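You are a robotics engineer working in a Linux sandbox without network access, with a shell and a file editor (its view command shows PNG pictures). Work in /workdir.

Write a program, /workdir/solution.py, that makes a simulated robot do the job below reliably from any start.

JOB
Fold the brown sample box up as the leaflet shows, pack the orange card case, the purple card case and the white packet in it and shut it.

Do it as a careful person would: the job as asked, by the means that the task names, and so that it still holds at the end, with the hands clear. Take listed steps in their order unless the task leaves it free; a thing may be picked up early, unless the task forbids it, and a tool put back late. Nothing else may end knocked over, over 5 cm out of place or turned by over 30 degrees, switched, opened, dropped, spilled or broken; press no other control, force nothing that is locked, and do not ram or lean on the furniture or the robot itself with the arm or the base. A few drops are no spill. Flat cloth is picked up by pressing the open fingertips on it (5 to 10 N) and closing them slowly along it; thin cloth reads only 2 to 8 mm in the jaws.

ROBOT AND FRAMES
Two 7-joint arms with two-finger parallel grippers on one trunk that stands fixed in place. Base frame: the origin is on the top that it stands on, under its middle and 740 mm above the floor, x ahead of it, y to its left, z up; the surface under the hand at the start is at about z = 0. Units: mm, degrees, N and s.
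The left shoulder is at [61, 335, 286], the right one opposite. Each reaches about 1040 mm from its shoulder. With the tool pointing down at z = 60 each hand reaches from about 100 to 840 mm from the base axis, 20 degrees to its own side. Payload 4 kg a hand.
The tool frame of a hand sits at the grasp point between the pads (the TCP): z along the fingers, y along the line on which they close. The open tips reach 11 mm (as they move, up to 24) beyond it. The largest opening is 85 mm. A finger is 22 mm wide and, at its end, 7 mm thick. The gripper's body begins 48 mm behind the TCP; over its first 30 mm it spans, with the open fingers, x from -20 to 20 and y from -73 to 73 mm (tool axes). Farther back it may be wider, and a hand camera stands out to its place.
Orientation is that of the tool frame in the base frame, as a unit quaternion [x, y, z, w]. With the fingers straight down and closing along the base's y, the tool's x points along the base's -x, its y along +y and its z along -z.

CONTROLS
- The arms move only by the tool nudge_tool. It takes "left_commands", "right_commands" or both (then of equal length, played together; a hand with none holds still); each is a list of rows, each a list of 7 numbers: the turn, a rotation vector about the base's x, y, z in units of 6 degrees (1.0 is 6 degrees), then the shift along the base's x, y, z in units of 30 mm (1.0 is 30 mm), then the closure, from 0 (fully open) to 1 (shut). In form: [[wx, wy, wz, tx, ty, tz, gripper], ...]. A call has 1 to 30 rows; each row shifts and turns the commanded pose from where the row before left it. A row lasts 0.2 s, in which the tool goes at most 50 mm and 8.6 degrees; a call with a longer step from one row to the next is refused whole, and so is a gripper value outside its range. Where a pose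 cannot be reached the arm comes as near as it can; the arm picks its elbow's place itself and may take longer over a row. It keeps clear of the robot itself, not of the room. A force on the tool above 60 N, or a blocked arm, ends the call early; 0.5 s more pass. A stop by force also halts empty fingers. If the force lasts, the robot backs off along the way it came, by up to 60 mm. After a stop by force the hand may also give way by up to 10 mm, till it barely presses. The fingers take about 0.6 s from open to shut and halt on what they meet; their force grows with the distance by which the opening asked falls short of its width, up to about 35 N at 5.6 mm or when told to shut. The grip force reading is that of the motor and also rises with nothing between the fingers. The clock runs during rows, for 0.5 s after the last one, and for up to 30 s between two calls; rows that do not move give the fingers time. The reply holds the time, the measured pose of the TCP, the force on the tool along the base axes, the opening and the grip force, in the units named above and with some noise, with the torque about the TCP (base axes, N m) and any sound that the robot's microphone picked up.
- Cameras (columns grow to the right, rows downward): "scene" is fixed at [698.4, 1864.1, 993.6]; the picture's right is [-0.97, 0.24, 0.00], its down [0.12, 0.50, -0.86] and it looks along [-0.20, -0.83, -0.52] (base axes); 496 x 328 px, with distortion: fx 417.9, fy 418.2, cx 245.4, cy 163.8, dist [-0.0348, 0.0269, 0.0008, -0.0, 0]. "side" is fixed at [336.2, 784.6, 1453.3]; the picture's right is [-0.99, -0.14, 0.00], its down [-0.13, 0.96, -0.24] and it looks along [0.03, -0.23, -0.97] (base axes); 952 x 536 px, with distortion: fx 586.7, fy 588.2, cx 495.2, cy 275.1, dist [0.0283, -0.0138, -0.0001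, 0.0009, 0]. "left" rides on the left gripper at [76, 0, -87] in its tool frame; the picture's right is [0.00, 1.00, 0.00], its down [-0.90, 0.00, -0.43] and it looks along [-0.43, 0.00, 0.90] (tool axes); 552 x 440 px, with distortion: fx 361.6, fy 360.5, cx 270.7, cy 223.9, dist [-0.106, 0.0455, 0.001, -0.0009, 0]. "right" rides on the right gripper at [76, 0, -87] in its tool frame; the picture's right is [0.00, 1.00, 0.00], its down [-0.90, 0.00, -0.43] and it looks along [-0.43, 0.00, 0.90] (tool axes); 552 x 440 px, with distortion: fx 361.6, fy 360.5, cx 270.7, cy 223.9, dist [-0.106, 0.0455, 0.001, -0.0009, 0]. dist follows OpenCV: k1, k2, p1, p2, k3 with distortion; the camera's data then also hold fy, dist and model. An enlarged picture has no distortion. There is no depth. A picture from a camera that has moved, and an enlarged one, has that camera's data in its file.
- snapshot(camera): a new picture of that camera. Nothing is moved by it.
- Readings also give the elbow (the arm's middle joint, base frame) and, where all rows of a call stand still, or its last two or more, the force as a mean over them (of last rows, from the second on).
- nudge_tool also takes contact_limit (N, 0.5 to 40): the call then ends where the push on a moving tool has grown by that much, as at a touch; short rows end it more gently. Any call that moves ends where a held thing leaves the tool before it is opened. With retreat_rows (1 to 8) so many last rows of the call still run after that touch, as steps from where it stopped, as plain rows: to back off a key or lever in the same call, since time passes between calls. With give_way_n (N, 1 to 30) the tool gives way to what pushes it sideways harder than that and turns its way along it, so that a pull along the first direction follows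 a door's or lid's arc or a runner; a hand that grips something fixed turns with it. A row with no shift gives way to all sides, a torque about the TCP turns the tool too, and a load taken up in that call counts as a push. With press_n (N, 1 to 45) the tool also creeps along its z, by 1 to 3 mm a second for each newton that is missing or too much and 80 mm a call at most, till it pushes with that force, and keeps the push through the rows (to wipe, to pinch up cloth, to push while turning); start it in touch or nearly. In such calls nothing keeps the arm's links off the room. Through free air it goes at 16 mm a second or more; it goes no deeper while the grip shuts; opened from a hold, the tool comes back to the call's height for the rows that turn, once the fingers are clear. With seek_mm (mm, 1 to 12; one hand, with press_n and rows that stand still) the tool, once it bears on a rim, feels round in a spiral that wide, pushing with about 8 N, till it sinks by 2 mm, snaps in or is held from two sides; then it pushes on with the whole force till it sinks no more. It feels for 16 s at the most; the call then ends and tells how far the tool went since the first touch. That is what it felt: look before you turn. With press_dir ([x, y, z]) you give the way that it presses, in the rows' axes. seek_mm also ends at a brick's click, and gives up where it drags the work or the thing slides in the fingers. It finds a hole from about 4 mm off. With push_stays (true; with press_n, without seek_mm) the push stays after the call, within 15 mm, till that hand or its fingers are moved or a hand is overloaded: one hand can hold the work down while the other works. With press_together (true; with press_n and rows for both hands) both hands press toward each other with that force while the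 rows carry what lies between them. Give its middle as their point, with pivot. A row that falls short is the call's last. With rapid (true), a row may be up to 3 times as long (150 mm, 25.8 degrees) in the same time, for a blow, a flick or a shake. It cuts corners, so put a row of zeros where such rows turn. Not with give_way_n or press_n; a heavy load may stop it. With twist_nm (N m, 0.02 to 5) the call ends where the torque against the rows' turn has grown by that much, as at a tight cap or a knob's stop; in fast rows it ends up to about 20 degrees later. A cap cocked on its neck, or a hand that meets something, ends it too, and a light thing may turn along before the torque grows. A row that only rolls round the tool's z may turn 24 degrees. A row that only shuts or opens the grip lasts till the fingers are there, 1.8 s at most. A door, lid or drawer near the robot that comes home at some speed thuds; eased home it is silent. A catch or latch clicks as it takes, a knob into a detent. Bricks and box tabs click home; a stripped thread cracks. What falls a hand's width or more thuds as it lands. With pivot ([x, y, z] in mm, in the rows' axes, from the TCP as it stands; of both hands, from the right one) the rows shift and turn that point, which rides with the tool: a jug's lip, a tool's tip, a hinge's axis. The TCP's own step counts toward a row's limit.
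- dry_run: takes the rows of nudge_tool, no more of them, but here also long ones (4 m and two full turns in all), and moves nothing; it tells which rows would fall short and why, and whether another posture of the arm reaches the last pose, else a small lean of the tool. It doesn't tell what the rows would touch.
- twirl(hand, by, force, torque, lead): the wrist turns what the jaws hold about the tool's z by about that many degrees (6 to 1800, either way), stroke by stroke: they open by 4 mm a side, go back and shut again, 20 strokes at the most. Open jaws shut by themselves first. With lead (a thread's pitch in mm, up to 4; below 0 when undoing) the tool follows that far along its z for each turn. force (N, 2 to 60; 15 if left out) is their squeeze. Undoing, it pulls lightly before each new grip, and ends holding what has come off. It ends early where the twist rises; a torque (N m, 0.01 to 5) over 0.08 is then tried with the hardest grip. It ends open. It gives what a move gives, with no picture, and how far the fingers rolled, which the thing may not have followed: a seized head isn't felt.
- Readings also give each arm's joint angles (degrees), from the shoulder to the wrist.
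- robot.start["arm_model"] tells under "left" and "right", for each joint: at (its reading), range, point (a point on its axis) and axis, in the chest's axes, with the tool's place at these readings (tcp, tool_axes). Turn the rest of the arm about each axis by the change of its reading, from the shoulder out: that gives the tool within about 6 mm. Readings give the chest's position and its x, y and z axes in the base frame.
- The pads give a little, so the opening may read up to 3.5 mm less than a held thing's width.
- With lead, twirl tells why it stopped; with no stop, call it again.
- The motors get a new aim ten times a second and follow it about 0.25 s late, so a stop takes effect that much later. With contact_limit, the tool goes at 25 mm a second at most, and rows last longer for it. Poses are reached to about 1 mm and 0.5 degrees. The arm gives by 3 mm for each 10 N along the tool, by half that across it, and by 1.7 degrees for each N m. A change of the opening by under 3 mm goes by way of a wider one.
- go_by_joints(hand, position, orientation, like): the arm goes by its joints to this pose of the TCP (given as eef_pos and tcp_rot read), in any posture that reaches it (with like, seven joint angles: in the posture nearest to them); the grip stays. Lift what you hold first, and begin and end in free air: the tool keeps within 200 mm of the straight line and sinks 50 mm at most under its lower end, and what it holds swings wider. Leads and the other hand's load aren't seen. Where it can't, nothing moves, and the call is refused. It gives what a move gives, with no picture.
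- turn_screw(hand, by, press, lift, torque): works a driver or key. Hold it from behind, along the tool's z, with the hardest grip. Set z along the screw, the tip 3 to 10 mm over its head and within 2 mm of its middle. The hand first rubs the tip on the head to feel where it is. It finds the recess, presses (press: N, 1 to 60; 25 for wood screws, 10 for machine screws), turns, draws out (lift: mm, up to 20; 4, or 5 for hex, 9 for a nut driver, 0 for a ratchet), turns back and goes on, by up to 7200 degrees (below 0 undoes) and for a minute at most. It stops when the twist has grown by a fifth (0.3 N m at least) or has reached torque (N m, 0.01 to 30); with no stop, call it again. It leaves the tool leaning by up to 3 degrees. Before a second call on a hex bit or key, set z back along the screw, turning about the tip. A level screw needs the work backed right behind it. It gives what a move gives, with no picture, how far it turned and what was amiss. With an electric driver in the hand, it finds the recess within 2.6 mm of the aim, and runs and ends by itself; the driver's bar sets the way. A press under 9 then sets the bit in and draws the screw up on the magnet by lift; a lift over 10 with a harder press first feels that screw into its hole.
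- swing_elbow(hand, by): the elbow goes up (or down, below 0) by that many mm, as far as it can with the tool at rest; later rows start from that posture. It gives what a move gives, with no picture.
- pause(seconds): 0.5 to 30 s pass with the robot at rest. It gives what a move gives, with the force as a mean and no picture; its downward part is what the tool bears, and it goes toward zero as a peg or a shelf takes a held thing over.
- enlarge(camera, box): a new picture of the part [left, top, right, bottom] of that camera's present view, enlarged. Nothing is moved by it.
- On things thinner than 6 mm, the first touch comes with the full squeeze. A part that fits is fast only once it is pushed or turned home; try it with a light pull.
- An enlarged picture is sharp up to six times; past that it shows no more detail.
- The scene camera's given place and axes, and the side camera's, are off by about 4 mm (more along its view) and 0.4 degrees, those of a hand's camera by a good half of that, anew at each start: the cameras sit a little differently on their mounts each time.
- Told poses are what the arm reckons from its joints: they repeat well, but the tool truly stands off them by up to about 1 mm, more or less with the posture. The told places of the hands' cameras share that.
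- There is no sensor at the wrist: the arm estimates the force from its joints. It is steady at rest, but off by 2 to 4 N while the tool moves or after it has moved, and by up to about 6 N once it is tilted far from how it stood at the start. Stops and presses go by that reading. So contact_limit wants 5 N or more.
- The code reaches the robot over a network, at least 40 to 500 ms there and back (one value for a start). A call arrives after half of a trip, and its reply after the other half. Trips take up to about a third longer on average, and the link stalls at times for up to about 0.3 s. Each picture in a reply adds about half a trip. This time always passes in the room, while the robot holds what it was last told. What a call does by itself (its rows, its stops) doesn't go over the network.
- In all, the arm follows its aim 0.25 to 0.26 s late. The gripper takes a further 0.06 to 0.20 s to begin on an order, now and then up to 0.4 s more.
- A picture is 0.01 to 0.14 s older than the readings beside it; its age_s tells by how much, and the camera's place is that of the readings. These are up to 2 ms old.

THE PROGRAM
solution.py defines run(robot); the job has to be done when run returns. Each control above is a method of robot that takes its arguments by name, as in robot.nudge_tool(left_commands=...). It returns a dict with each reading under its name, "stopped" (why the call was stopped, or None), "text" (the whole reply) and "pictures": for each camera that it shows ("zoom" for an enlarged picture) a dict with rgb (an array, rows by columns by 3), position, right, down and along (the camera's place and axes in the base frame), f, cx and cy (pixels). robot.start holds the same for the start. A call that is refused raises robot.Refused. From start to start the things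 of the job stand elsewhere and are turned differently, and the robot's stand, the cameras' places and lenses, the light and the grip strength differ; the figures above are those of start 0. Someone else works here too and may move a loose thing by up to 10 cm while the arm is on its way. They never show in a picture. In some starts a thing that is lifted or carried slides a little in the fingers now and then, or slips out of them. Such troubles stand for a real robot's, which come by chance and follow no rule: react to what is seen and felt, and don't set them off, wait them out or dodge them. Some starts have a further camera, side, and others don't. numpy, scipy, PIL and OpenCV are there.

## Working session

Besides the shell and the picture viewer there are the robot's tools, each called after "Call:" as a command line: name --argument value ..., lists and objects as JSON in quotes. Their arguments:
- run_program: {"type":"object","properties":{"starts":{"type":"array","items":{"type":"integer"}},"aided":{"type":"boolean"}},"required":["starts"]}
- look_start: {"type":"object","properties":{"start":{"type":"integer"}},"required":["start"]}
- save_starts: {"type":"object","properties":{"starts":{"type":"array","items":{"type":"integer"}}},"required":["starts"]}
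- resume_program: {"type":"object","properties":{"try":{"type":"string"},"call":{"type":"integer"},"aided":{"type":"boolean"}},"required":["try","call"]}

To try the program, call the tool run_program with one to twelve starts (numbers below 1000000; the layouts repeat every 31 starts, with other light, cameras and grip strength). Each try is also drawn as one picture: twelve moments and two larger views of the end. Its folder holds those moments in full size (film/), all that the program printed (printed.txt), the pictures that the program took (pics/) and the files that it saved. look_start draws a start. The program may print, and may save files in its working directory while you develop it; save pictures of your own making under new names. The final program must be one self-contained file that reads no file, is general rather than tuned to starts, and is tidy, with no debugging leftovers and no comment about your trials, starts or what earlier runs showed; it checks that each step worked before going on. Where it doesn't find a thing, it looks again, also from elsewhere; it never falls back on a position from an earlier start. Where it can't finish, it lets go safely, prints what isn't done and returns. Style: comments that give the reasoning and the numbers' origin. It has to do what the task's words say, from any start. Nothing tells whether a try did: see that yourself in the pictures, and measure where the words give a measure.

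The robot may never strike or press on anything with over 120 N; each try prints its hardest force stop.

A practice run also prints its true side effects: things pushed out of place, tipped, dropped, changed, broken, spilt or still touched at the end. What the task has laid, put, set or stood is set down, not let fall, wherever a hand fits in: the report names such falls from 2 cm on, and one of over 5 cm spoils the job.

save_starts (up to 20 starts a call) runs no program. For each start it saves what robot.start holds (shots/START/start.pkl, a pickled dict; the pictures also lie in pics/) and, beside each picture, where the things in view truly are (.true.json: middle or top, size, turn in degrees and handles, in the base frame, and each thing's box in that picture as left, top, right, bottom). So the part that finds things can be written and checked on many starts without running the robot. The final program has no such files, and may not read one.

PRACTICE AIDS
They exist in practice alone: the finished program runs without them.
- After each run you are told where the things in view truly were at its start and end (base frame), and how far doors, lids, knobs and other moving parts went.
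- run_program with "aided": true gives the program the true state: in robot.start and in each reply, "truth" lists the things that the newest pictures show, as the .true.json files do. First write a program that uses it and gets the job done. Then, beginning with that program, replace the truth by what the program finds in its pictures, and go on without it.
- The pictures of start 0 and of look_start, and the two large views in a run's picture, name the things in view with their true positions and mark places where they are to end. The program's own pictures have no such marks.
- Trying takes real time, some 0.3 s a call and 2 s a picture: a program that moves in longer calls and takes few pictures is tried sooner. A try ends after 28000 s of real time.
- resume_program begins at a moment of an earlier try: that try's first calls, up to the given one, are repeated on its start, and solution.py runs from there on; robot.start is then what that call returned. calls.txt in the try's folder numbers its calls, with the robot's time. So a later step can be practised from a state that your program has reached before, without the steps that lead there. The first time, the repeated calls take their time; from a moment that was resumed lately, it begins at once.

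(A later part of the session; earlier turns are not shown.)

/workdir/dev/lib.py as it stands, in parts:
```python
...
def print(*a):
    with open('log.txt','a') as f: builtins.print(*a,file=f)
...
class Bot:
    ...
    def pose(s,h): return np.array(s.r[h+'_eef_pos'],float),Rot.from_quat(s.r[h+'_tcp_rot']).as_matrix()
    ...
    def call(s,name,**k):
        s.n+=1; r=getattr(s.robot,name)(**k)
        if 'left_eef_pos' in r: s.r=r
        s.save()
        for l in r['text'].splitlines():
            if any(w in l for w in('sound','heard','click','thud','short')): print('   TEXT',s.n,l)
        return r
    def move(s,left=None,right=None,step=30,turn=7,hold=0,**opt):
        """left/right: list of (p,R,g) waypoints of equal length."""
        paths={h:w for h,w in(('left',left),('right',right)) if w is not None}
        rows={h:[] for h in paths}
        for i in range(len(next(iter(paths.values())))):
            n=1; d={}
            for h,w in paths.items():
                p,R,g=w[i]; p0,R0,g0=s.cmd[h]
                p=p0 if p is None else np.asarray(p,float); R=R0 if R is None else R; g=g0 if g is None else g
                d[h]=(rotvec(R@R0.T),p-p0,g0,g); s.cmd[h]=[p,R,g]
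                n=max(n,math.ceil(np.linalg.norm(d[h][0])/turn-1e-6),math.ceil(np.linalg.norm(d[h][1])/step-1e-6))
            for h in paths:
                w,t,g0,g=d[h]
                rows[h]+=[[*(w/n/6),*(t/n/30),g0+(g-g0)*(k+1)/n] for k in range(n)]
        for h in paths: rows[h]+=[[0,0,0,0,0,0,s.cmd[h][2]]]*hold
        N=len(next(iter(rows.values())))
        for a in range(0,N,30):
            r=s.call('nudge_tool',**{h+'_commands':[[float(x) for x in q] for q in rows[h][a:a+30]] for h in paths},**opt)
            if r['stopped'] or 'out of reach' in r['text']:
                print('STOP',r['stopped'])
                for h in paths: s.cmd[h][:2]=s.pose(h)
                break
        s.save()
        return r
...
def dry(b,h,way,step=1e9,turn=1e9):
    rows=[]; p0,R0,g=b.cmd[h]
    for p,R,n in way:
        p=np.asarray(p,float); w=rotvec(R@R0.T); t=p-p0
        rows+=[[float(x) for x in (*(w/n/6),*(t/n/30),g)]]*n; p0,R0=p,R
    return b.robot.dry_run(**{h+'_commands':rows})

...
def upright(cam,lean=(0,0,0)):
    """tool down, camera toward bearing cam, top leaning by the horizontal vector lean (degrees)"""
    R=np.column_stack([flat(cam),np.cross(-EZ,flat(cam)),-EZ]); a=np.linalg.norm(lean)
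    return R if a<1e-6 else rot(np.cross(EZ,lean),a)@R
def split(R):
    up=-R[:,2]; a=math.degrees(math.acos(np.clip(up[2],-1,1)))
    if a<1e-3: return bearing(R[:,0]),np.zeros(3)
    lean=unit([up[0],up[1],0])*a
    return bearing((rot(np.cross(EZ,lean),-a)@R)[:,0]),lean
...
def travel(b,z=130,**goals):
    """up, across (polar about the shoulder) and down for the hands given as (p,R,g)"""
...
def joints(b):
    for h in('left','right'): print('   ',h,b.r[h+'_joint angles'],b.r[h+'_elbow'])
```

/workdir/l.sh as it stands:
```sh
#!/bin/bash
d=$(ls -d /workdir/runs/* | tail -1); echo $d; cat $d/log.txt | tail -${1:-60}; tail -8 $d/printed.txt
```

```bash
cd /workdir; cat > src/a_geometry.py <<'E'
import math

import cv2
import numpy as np
from scipy.spatial.transform import Rotation

X, Y, Z = np.eye(3)
HANDS = ("left", "right")
OTHER = {"left": "right", "right": "left"}


class Trouble(Exception):
    """A step could not be done; the text says which."""


# ---------------------------------------------------------------- geometry

def unit(v):
    v = np.asarray(v, float)
    return v / np.maximum(np.linalg.norm(v, axis=-1, keepdims=True), 1e-9)


def dot(a, b):
    return np.sum(a * b, axis=-1)


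def cos(degrees):
    return np.cos(np.radians(degrees))


def sin(degrees):
    return np.sin(np.radians(degrees))


def wrap(degrees):
    return (degrees + 180) % 360 - 180


def bearing(v):
    v = np.asarray(v, float)
    return np.degrees(np.arctan2(v[..., 1], v[..., 0]))


def level(degrees):
    """The level unit vector with this bearing."""
    degrees = np.asarray(degrees, float)
    return np.stack([cos(degrees), sin(degrees), np.zeros_like(degrees)], axis=-1)


def turn(vector):
    """The rotation matrix of a rotation vector in degrees."""
    return Rotation.from_rotvec(np.radians(vector)).as_matrix()


def turn_vector(matrix):
    return np.degrees(Rotation.from_matrix(matrix).as_rotvec())


def downward(camera, lean=(0.0, 0.0, 0.0)):
    """Tool axes with the fingers down, the camera on the side with that bearing and
    the wrist leaning over by the level vector `lean` (degrees)."""
    x = level(camera)
    z = np.broadcast_to(-Z, x.shape)
    return turn(np.cross(Z, lean)) @ np.stack([x, np.cross(z, x), z], axis=-1)

E
cat > src/b_box.py <<'E'

# ---------------------------------------------------------------- the box

# The box's own frame: origin on the table under the middle of the floor, x along its
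# width, y toward the lid. All sizes are measured on pictures of the flat blank.
CARD = 3.0                       # thickness; the creases lie in its middle
HALF_X, HALF_Y = 121.5, 71.5     # floor, to its creases
WALL = 45.0                      # height of the walls
EAR_Y = 68.0                     # where the ears hinge on the sides
TOP, INNER = 7.0, 42.0           # wall top and inner wall, without the tabs
LID_X, LID = 117.0, 133.0        # half width and depth of the lid
FLAP = 37.0                      # lid flap and lid wings
FRONT_CREASE = -HALF_Y - WALL
LID_CREASE = HALF_Y + WALL
FLAP_CREASE = LID_CREASE + LID
SIDES = {"left": -1, "right": 1}
SLOTS = [[(s * 49, -66.8), (s * 85.6, -66.8), (s * 85.6, -62.3), (s * 49, -62.3)] for s in (-1, 1)]


def both_halves(half):
    return half + [(-x, y) for x, y in reversed(half)]


def make_panels():
    """name: (panel it hangs on, point of the crease, direction away from the crease, outline)"""
    panels = {
        "floor": (None, None, None, both_halves([(122.5, -71.5), (122.5, 71.5)])),
        "front wall": ("floor", (0, -HALF_Y), -Y, both_halves([(122.5, -71.5), (122.5, -117)])),
        "wall top": ("front wall", (0, FRONT_CREASE), -Y, both_halves([(118.7, -116.5), (118.3, -123.5)])),
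        "inner wall": ("wall top", (0, FRONT_CREASE - TOP), -Y, both_halves(
            [(118.3, -123.5), (116, -166), (84.6, -166), (82.7, -169), (52, -169), (49.6, -166)])),
        "back wall": ("floor", (0, HALF_Y), Y, both_halves([(122, 71.5), (122, 117.5)])),
        "lid": ("back wall", (0, LID_CREASE), Y, both_halves([(117.6, 116.5), (117.6, 250.5)])),
        "lid flap": ("lid", (0, FLAP_CREASE), Y, both_halves([(112, 249.5), (100.5, 286.7)])),
    }
    for side, s in SIDES.items():
        def mirrored(outline):
            return [(s * x, y) for x, y in outline]
        panels[side + " side"] = ("floor", (s * HALF_X, 0), s * X, mirrored(
            [(121.5, -68.8), (166.5, -68.8), (166.5, 68.8), (121.5, 68.8)]))
        panels[side + " front ear"] = (side + " side", (0, -EAR_Y), -Y, mirrored(
            [(124.8, -68), (164.7, -68), (164.7, -107), (155, -126.3), (124.8, -126.3)]))
        panels[side + " back ear"] = (side + " side", (0, EAR_Y), Y, mirrored(
            [(124.8, 68), (164.7, 68), (164.7, 101.2), (154.8, 121), (124.8, 121)]))
        panels[side + " lid wing"] = ("lid", (s * LID_X, 0), s * X, mirrored(
            [(117, 123.6), (124.8, 125.1), (132.1, 130), (139.7, 138.4), (147.1, 150.3),
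             (154.2, 164.3), (154.2, 229), (117, 243.5)]))
    return panels


PANELS = make_panels()


class Box:
    """Where the box lies and how far each crease is folded (degrees from flat)."""

    def __init__(self, x, y, yaw, folds=None):
        self.origin = np.array([x, y, 0.0])
        self.yaw = yaw
        self.axes = turn(yaw * Z)
        self.folds = dict(folds or {})

    def at(self, x, y, yaw):
        return Box(x, y, yaw, self.folds)

    def folded(self, folds):
        return Box(*self.origin[:2], self.yaw, {**self.folds, **folds})

    def point(self, local):
        return self.origin + np.asarray(local, float) @ self.axes.T

    def local(self, point):
        return (np.asarray(point, float) - self.origin) @ self.axes

    def placing(self, name):
        """Rotation and shift that take a panel from the flat blank to its place."""
        parent, crease, away, _ = PANELS[name]
        if parent is None:
            return self.axes, self.origin
        axes, origin = self.placing(parent)
        fold = turn(self.folds.get(name, 0.0) * np.cross(away, Z))
        hinge = np.array([*crease, CARD / 2])
        return axes @ fold, origin + axes @ (hinge - fold @ hinge)

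    def on_panel(self, name, flat, depth=CARD / 2):
        """Where points of the flat blank now are; depth 0 is the box's outer face."""
        axes, origin = self.placing(name)
        flat = np.asarray(flat, float)
        return origin + np.concatenate([flat, np.full((*flat.shape[:-1], 1), depth)], axis=-1) @ axes.T

    def outline(self, name, depth=CARD / 2):
        return self.on_panel(name, PANELS[name][3], depth)

    def cloud(self):
        """Points all over the card, to keep the hands off it."""
        return np.vstack([self.on_panel(name, PANEL_POINTS[name]) for name in PANELS])


def cover(outline, spacing=24.0):
    """Points on the rim and the face of an outline, at most `spacing` apart."""
    corners = np.array(outline, float)
    rim = [a + (b - a) * t for a, b in zip(corners, np.roll(corners, -1, axis=0))
           for t in np.linspace(0, 1, math.ceil(np.linalg.norm(b - a) / spacing), endpoint=False)]
    low, high = corners.min(0), corners.max(0)
    xs, ys = (np.linspace(a, b, math.ceil((b - a) / spacing) + 1)[1:-1] for a, b in zip(low, high))
    face = [(x, y) for x in xs for y in ys if cv2.pointPolygonTest(corners.astype(np.float32), (x, y), False) > 0]
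    return np.array(rim + face)


PANEL_POINTS = {name: cover(panel[3]) for name, panel in PANELS.items()}

E
cat > src/c_arm.py <<'E'

# ---------------------------------------------------------------- the arms and the room

# Link lengths and joint ranges follow robot.start["arm_model"].
SHOULDER = {"left": np.array([60.0, 330.0, 286.0]), "right": np.array([60.0, -330.0, 286.0])}
UPPER_ARM, FOREARM, WRIST = 420.8, 314.4, 309.5
FOLDED_REACH = 243.0             # shoulder to wrist with the elbow at its 145 degree limit
FULL_GAP = 85.0
TIP_X, TIP_Y = 11.0, 6.3         # half size of the two shut fingertips; one finger is TIP_Y thick

# The hand and the mast as balls (x, y, z, radius), fitted to their pictures.
HAND_BALLS = np.array([
    (0, 0, -85, 42), (0, 0, -130, 44), (0, 42, -65, 24), (0, -42, -65, 24),
    (80, 0, -98, 28), (-50, 0, -115, 18), (50, 0, -168, 36),
    (0, 0, -175, 44), (0, 0, -220, 46), (0, 0, -265, 48), (0, 0, -WRIST, 54)], float)
MAST_BALLS = np.array([(0, 0, 30, 45), (35, 0, 75, 32), (-70, 0, 65, 36)]
                      + [(10 - 0.25 * z, 0, z, 26) for z in range(100, 1000, 45)], float)
FINGER_BALLS = 4                 # the first balls of an arm are its fingers


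def tip_reach(gap):
    """How far the fingertips stand beyond the TCP: they swing on 57.5 mm links."""
    return math.sqrt(57.5 ** 2 - (gap / 2 - 5.7) ** 2) - 33.8


def tip_extent(axes, direction):
    """How far the shut fingertips' rim stands out from the tool's axis in a direction."""
    return TIP_X * np.abs(direction @ axes[:, 0]) + TIP_Y * np.abs(direction @ axes[:, 1])


def arm_shape(hand, tcp, axes, gap=0.0, elbow=None):
    """For tool poses (n of them): the arm as balls, and the slack to its joint limits in mm.
    The elbow is taken at its highest place unless it is given."""
    tcp, axes = np.reshape(tcp, (-1, 3)), np.reshape(axes, (-1, 3, 3))
    shoulder, along = SHOULDER[hand], axes[:, :, 2]
    wrist = tcp - WRIST * along
    reach = np.linalg.norm(wrist - shoulder, axis=1)
    if elbow is None:
        out = unit(wrist - shoulder)
        ahead = np.clip((UPPER_ARM ** 2 - FOREARM ** 2 + reach ** 2) / (2 * reach), -UPPER_ARM, UPPER_ARM)
        elbow = (shoulder + ahead[:, None] * out
                 + np.sqrt(UPPER_ARM ** 2 - ahead ** 2)[:, None] * unit(Z - out * out[:, 2:]))
    forearm = unit(wrist - elbow)
    bend = np.degrees(np.arccos(np.clip(dot(forearm, along), -1, 1)))
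    roll = np.degrees(np.arctan2(dot(forearm, axes[:, :, 1]), dot(forearm, axes[:, :, 0])))
    # The wrist bends by 117 degrees at most and is singular when straight. From about
    # 150 degrees of roll on, the arm swings its elbow aside to spare the last joint.
    slack = np.min([UPPER_ARM + FOREARM - reach, reach - FOLDED_REACH,
                    4 * (117 - bend), 4 * (bend - 15), 2 * (150 - np.abs(roll))], axis=0)

    reach_of_tip = tip_reach(gap)
    fingers = [(0, s * y, z, r) for s in (-1, 1)
               for y, z, r in ((gap / 2, reach_of_tip - 14, 11), (gap * 0.37 + 20, reach_of_tip - 52, 18))]
    local = np.vstack([fingers, HAND_BALLS])
    links = [wrist + (elbow - wrist) * t for t in (0.2, 0.4, 0.6, 0.8)]
    links += [elbow + (shoulder - elbow) * t + 0 * wrist for t in (0, 0.17, 0.34, 0.5, 0.67, 0.84, 1)]
    links += [shoulder * (1, 1, t) + 0 * wrist for t in (0.7, 0.42, 0.14)]
    centres = np.concatenate([tcp[:, None] + local[:, :3] @ axes.transpose(0, 2, 1), np.stack(links, axis=1)], axis=1)
    radii = np.concatenate([local[:, 3], [46] * 4, [58] + [52] * 6, [50] * 3])
    return np.concatenate([centres, np.broadcast_to(radii[:, None], (len(tcp), len(radii), 1))], axis=2), slack


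def gaps(balls, others):
    """For each of n sets of balls, the least gap to one set of other balls."""
    a, b = balls.astype(np.float32), others.reshape(-1, 4).astype(np.float32)
    square = dot(a[..., :3], a[..., :3])[..., None] + dot(b[:, :3], b[:, :3]) - 2 * a[..., :3] @ b[:, :3].T
    return (np.min(np.sqrt(np.maximum(square, 0)) - b[:, 3], axis=-1) - a[..., 3]).min(axis=-1)


def as_balls(points, radius=0.0):
    return np.column_stack([points, np.full(len(points), radius)])


class Room:
    """What must not be touched. Each solid is convex: rows of outward normal and offset."""

    def __init__(self, table=None, solids=()):
        self.table = table
        self.solids = list(solids)

    def gaps(self, balls):
        """For each of n arms, the least gap of its moving part to the room and the mast."""
        moving = balls[:, :-4]
        least = np.minimum(gaps(moving, MAST_BALLS), np.min(moving[:, FINGER_BALLS:, 2] - moving[:, FINGER_BALLS:, 3], axis=1) + 20)
        for solid in self.solids:
            outside = np.max(moving[..., :3] @ solid[:, :3].T - solid[:, 3], axis=-1)
            least = np.minimum(least, np.min(outside - moving[..., 3], axis=1))
        return least

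E
cat > dev/cal.py <<'E'
def run(robot):
    import pickle
    b=Bot(robot); rng=np.random.default_rng(1); data=[]
    travel(b,z=280,left=(np.array([400,250,280.]),upright(-10),1),right=(np.array([400,-250,280.]),upright(10),1))
    for h in HANDS: b.call('swing_elbow',hand=h,by=300); joints(b)
    for it in range(7):
        pl=np.array([330,60,90.]); cam=[-45,45,-135,-45,60,-110,0][it]; lean=[(0,0,0)]*3+[(-20,20,0),(10,30,0),(-30,0,0),(25,15,0)]
        Rl=upright(cam,lean[it])
        travel(b,z=100,left=(pl,Rl,1)); 
        print('left at',b.pose('left')[0],b.r['left_elbow'],arm_shape('left',pl,Rl)[0][0,19,:3].round()); joints(b)
        L,_=arm_shape('left',*b.pose('left'),elbow=np.array(b.r['left_elbow']))
        k=0
        while k<7:
            az=rng.uniform(-150,10); R=upright(rng.uniform(-60,150),rng.choice([0,0,25])*flat(az+rng.uniform(-60,60)))
            goal=pl+[0,0,rng.choice([0,0,40,-40])] if k<6 else np.array([0,0,60.])
            if k==6: az=rng.uniform(-40,0)
            P=goal+np.linspace(260,20,25)[:,None]*flat(az)
            B,sl=arm_shape('right',P,np.array([R]*25)); g=np.minimum(gaps(B[:,:-4],L),gaps(B[:,:-4],MAST_BALLS))
            if sl.min()<15 or g[0]<30: continue
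            k+=1
            r=dry(b,'right',[(P[0]+[0,0,100],R,3),(P[0],R,2),(P[-1],R,24)]); t=r.get('right hand would fall short')
            t=[l for l in r['text'].splitlines() if 'short' in l]
            if not t or '(row' not in t[0]: print(it,k,'never',g.min().round()); continue
            row=int(t[0].split('(row ')[1].split(':')[0]); i=row-5
            why=t[0].split('(row ')[1][:90]
            if i<1: print(it,k,'early',why); continue
            O=np.vstack([L[0],MAST_BALLS]); D=np.linalg.norm(B[i][:-4,None,:3]-O[None,:,:3],axis=2)-B[i][:-4,None,3]-O[None,:,3]
            print(it,k,'gap ok/bad',g[i-1].round(),g[i].round(),np.unravel_index(D.argmin(),D.shape),why)
E
cat > b.sh <<'E'
#!/bin/bash
# build solution.py from src/, the dev library and one experiment: b.sh exp.py [run call]
cd /workdir
python3 - "$@" <<'P'
import sys,glob
st=None
if len(sys.argv)>2: st=open(glob.glob(f'runs/{sys.argv[2]}*')[0]+f'/state/{sys.argv[3]}.pkl','rb').read()
src=''.join(open(f).read() for f in sorted(glob.glob('src/*.py')))
lib=open('dev/lib.py').read() if 'Bot(' in open(sys.argv[1]).read() else ''
open('solution.py','w').write(f'RESUME={st!r}\n'+lib+src+open(sys.argv[1]).read())
P
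python3 -m py_compile solution.py
E
sed -i 's/def move(s,left=None,right=None,step=30,turn=7/def move(s,left=None,right=None,step=30,turn=7/' dev/lib.py; ./b.sh dev/cal.py
```

```text
(no output)
```

Call:
run_program --starts '[24]' --aided true

```text
start 24: the program ran to its end; ended at 47 s after 59 calls; force stops 0; side effects: none; picture: runs/018_start24/film.png
truly, at the start (base frame, mm): brown sample box middle [283.0, 50.0, 2.0], turned 157.0 degrees; orange card case middle [385.0, -416.0, 9.0], turned -66.0 degrees; brown sample box inside top [282.0, 49.0, 3.0], turned 157.0 degrees; purple card case middle [445.0, -213.0, 9.0], turned 43.0 degrees; white packet middle [183.0, -417.0, 10.0], turned -108.0 degrees; brown sample box left front ear middle [453.0, 84.0, 2.0], turned to -0.0 degrees (shut 90.0, open 0.0); brown sample box left side middle [416.0, -6.0, 2.0], turned to 0.0 degrees (shut 90.0, open 0.0); brown sample box left back ear middle [379.0, -92.0, 2.0], turned to 0.0 degrees (shut 90.0, open 0.0); brown sample box front wall middle [319.0, 137.0, 2.0], turned to -0.0 degrees (shut 90.0, open 0.0); brown sample box wall top middle [329.0, 161.0, 2.0], turned to -0.0 degrees (shut 90.0, open 0.0); brown sample box inner wall middle [339.0, 184.0, 2.0], turned to -0.0 degrees (shut 90.0, open 0.0); brown sample box left lid wing middle [334.0, -173.0, 2.0], turned to 0.0 degrees (shut 90.0, open 0.0); brown sample box back wall middle [246.0, -37.0, 2.0], turned to -0.0 degrees (shut 90.0, open 0.0)
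truly, at the end (base frame, mm): brown sample box middle [283.0, 50.0, 2.0], turned 157.0 degrees; orange card case middle [385.0, -416.0, 9.0], turned -66.0 degrees; brown sample box inside top [282.0, 49.0, 3.0], turned 157.0 degrees; purple card case middle [445.0, -213.0, 9.0], turned 43.0 degrees; white packet middle [183.0, -417.0, 10.0], turned -108.0 degrees; brown sample box front wall middle [319.0, 137.0, 2.0], turned to -0.0 degrees (shut 90.0, open 0.0); brown sample box wall top middle [329.0, 161.0, 2.0], turned to -0.0 degrees (shut 90.0, open 0.0); brown sample box left side middle [416.0, -6.0, 2.0], turned to 0.0 degrees (shut 90.0, open 0.0); brown sample box inner wall middle [339.0, 184.0, 2.0], turned to -0.0 degrees (shut 90.0, open 0.0); brown sample box left front ear middle [453.0, 84.0, 2.0], turned to -0.0 degrees (shut 90.0, open 0.0); brown sample box back wall middle [246.0, -37.0, 2.0], turned to -0.0 degrees (shut 90.0, open 0.0); brown sample box left back ear middle [379.0, -92.0, 2.0], turned to 0.0 degrees (shut 90.0, open 0.0); brown sample box right side middle [150.0, 106.0, 2.0], turned to 0.0 degrees (shut 90.0, open 0.0); brown sample box right front ear middle [187.0, 195.0, 2.0], turned to -0.0 degrees (shut 90.0, open 0.0); brown sample box lid middle [212.0, -119.0, 2.0], turned to -0.0 degrees (shut 90.0, open 0.0); brown sample box right back ear middle [114.0, 19.0, 2.0], turned to 0.0 degrees (shut 90.0, open 0.0)
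truly, parts that move: brown sample box left front ear turns from 90 (shut) to 0 (open) degrees: -0 at the start, -0 to -0 on the way, -0 at the end; brown sample box left side turns from 90 (shut) to 0 (open) degrees: 0 at the start, 0 to 0 on the way, 0 at the end; brown sample box left back ear turns from 90 (shut) to 0 (open) degrees: 0 at the start, 0 to 0 on the way, 0 at the end; brown sample box front wall turns from 90 (shut) to 0 (open) degrees: -0 at the start, -0 to -0 on the way, -0 at the end; brown sample box wall top turns from 90 (shut) to 0 (open) degrees: -0 at the start, -0 to -0 on the way, -0 at the end; brown sample box inner wall turns from 90 (shut) to 0 (open) degrees: -0 at the start, -0 to -0 on the way, -0 at the end; brown sample box left lid wing turns from 90 (shut) to 0 (open) degrees: 0 at the start, 0 to 0 on the way, 0 at the end; brown sample box back wall turns from 90 (shut) to 0 (open) degrees: -0 at the start, -0 to -0 on the way, -0 at the end
```

```bash
cd /workdir; ./l.sh 90 | sed 's/np.int64//g' | cut -c1-170
```

```text
/workdir/runs/018_start24
    left [24.1, 7.4, 12.7, 104.0, -1.8, 68.6, -0.7] [112.7, 312.0, 703.0]
    right [13.3, 7.7, 0.2, 103.5, 0.1, 68.8, -3.2] [116.0, -322.0, 702.9]
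    left [24.1, 7.3, 12.7, 104.0, -1.8, 68.6, -0.7] [112.7, 312.0, 703.0]
    right [13.3, 7.7, 0.2, 103.5, 0.1, 68.8, -3.2] [116.0, -322.0, 702.9]
left at [329.9  60.7  89.3] [204.9, 192.1, 656.0] [202. 188. 656.]
    left [45.2, 28.3, 0.5, 116.6, -0.3, 34.9, 0.6] [204.9, 192.1, 656.0]
    right [13.3, 7.7, 0.2, 103.5, 0.1, 68.8, -3.2] [116.0, -322.0, 702.9]
0 1 gap ok/bad -28.0 -32.0 ((4), (8)) 22: the arm would meet the other arm; short by 8.0 mm and 0.0 degrees; no clear posture re
0 2 gap ok/bad -43.0 -45.0 ((5), (8)) 29: the arm would meet the other arm; short by 12.0 mm and 0.0 degrees; no clear posture r
0 3 gap ok/bad -27.0 -32.0 ((8), (4)) 22: the arm would meet the other arm; short by 10.0 mm and 0.0 degrees; no clear posture r
0 4 gap ok/bad -37.0 -43.0 ((4), (8)) 22: the arm would meet the other arm; short by 5.0 mm and 0.0 degrees; no clear posture re
0 5 gap ok/bad -5.0 -14.0 ((7), (5)) 22: the arm would meet the other arm; short by 10.0 mm and 0.0 degrees; no clear posture r
0 6 gap ok/bad -22.0 -31.0 ((13), (14)) 24: the arm would meet the other arm; short by 13.0 mm and 0.0 degrees; no clear posture r
0 7 gap ok/bad 9.0 1.0 ((1), (30)) 24: the arm would meet the robot's body; short by 4.0 mm and 0.0 degrees; no clear posture
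left at [330.3  60.4  89.7] [158.2, 143.0, 650.0] [202. 188. 656.]
    left [63.9, 29.8, 26.0, 117.0, -20.5, 37.5, -69.2] [158.2, 143.0, 650.0]
    right [13.3, 7.7, 0.2, 103.5, 0.1, 68.8, -3.2] [116.0, -322.0, 702.9]
1 1 gap ok/bad -19.0 -27.0 ((10), (10)) 22: the arm would meet the other arm; short by 4.0 mm and 0.0 degrees; no clear posture re
1 2 gap ok/bad -22.0 -32.0 ((10), (5)) 22: the arm would meet the other arm; short by 7.0 mm and 0.0 degrees; no clear posture re
1 3 gap ok/bad -18.0 -26.0 ((8), (5)) 20: the arm would meet the other arm; short by 9.0 mm and 0.0 degrees; no clear posture re
1 4 never -47.0
1 5 gap ok/bad -12.0 -22.0 ((14), (13)) 23: the arm would meet the other arm; short by 10.0 mm and 0.0 degrees; no clear posture r
1 6 gap ok/bad -13.0 -22.0 ((4), (6)) 23: the arm would meet the other arm; short by 11.0 mm and 0.0 degrees; no clear posture r
1 7 gap ok/bad -11.0 -18.0 ((1), (30)) 24: the arm would meet the robot's body; short by 6.0 mm and 0.0 degrees; no clear posture
left at [329.8  59.7  89.7] [253.0, 234.8, 647.9] [202. 188. 656.]
    left [27.7, 31.0, -23.6, 115.4, 19.6, 37.6, 71.2] [253.0, 234.8, 647.9]
    right [13.3, 7.7, 0.2, 103.5, 0.1, 68.8, -3.2] [116.0, -322.0, 702.9]
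2 1 gap ok/bad -20.0 -23.0 ((9), (8)) 22: the arm would meet the other arm; short by 10.0 mm and 0.0 degrees; no clear posture r
2 2 never -45.0
2 3 never -28.0
2 4 gap ok/bad -5.0 -14.0 ((7), (5)) 22: the arm would meet the other arm; short by 13.0 mm and 0.0 degrees; no clear posture r
2 5 gap ok/bad -30.0 -40.0 ((7), (7)) 23: the arm would meet the other arm; short by 10.0 mm and 0.0 degrees; no clear posture r
2 6 never -30.0
2 7 gap ok/bad 12.0 4.0 ((1), (30)) 24: the arm would meet the robot's body; short by 5.0 mm and 0.0 degrees; no clear posture
left at [330.4  59.7  89.9] [193.0, 220.9, 670.1] [181. 209. 670.]
    left [41.3, 24.2, -4.2, 143.9, -5.7, -16.3, 6.6] [193.0, 220.9, 670.1]
    right [13.3, 7.7, 0.2, 103.5, 0.1, 68.8, -3.2] [116.0, -322.0, 702.9]
3 1 gap ok/bad -51.0 -57.0 ((11), (8)) 28: the arm would meet the other arm; short by 10.0 mm and 0.0 degrees; no clear posture r
3 2 never -54.0
3 3 never -59.0
3 4 never -56.0
3 5 early 3: joint 6 at its end (1 is at the shoulder); short by 5.0 mm and 2.0 degrees; another pos
3 6 gap ok/bad -38.0 -46.0 ((11), (8)) 27: the arm would meet the other arm; short by 6.0 mm and 0.0 degrees; no clear posture re
3 7 gap ok/bad -10.0 -19.0 ((1), (30)) 25: the arm would meet the robot's body; short by 5.0 mm and 0.0 degrees; no clear posture
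left at [330.   59.9  89.7] [304.9, 346.1, 628.1] [268. 255. 644.]
    left [-2.2, 36.0, -30.0, 124.8, -36.1, 25.0, -49.1] [304.9, 346.1, 628.1]
    right [13.3, 7.7, 0.2, 103.5, 0.1, 68.8, -3.2] [116.0, -322.0, 702.9]
4 1 never -36.0
4 2 never -38.0
4 3 never -46.0
4 4 never -48.0
4 5 never -28.0
4 6 never -26.0
4 7 gap ok/bad -19.0 -27.0 ((1), (30)) 25: the arm would meet the robot's body; short by 6.0 mm and 0.0 degrees; no clear posture
left at [330.   59.7  89.6] [45.0, 104.0, 640.0] [138. 148. 657.]
    left [95.5, 32.1, 38.8, 135.0, 55.4, 8.7, -7.6] [45.0, 104.0, 640.0]
    right [13.3, 7.7, 0.2, 103.5, 0.1, 68.8, -3.2] [116.0, -322.0, 702.9]
5 1 never -30.0
5 2 never -44.0
5 3 never -27.0
5 4 never -45.0
5 5 never -53.0
5 6 never -25.0
5 7 gap ok/bad 13.0 4.0 ((0), (30)) 24: the arm would meet the robot's body; short by 5.0 mm and 0.0 degrees; no clear posture
left at [330.4  60.2  90.1] [307.1, 242.0, 615.0] [295. 217. 616.]
    left [20.8, 38.7, -7.0, 105.9, -24.8, 54.6, -8.8] [307.1, 242.0, 615.0]
    right [13.3, 7.7, 0.2, 103.5, 0.1, 68.8, -3.2] [116.0, -322.0, 702.9]
6 1 never -43.0
6 2 never -50.0
6 3 gap ok/bad -5.0 -13.0 ((13), (14)) 11: the arm would meet the other arm; short by 7.0 mm and 0.0 degrees; another posture of 
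6 4 never -52.0
6 5 never -53.0
6 6 gap ok/bad -48.0 -42.0 ((7), (5)) 29: the arm would meet the other arm; short by 10.0 mm and 0.0 degrees; no clear posture r
6 7 gap ok/bad 6.0 -2.0 ((1), (30)) 24: the arm would meet the robot's body; short by 5.0 mm and 0.0 degrees; no clear posture
```

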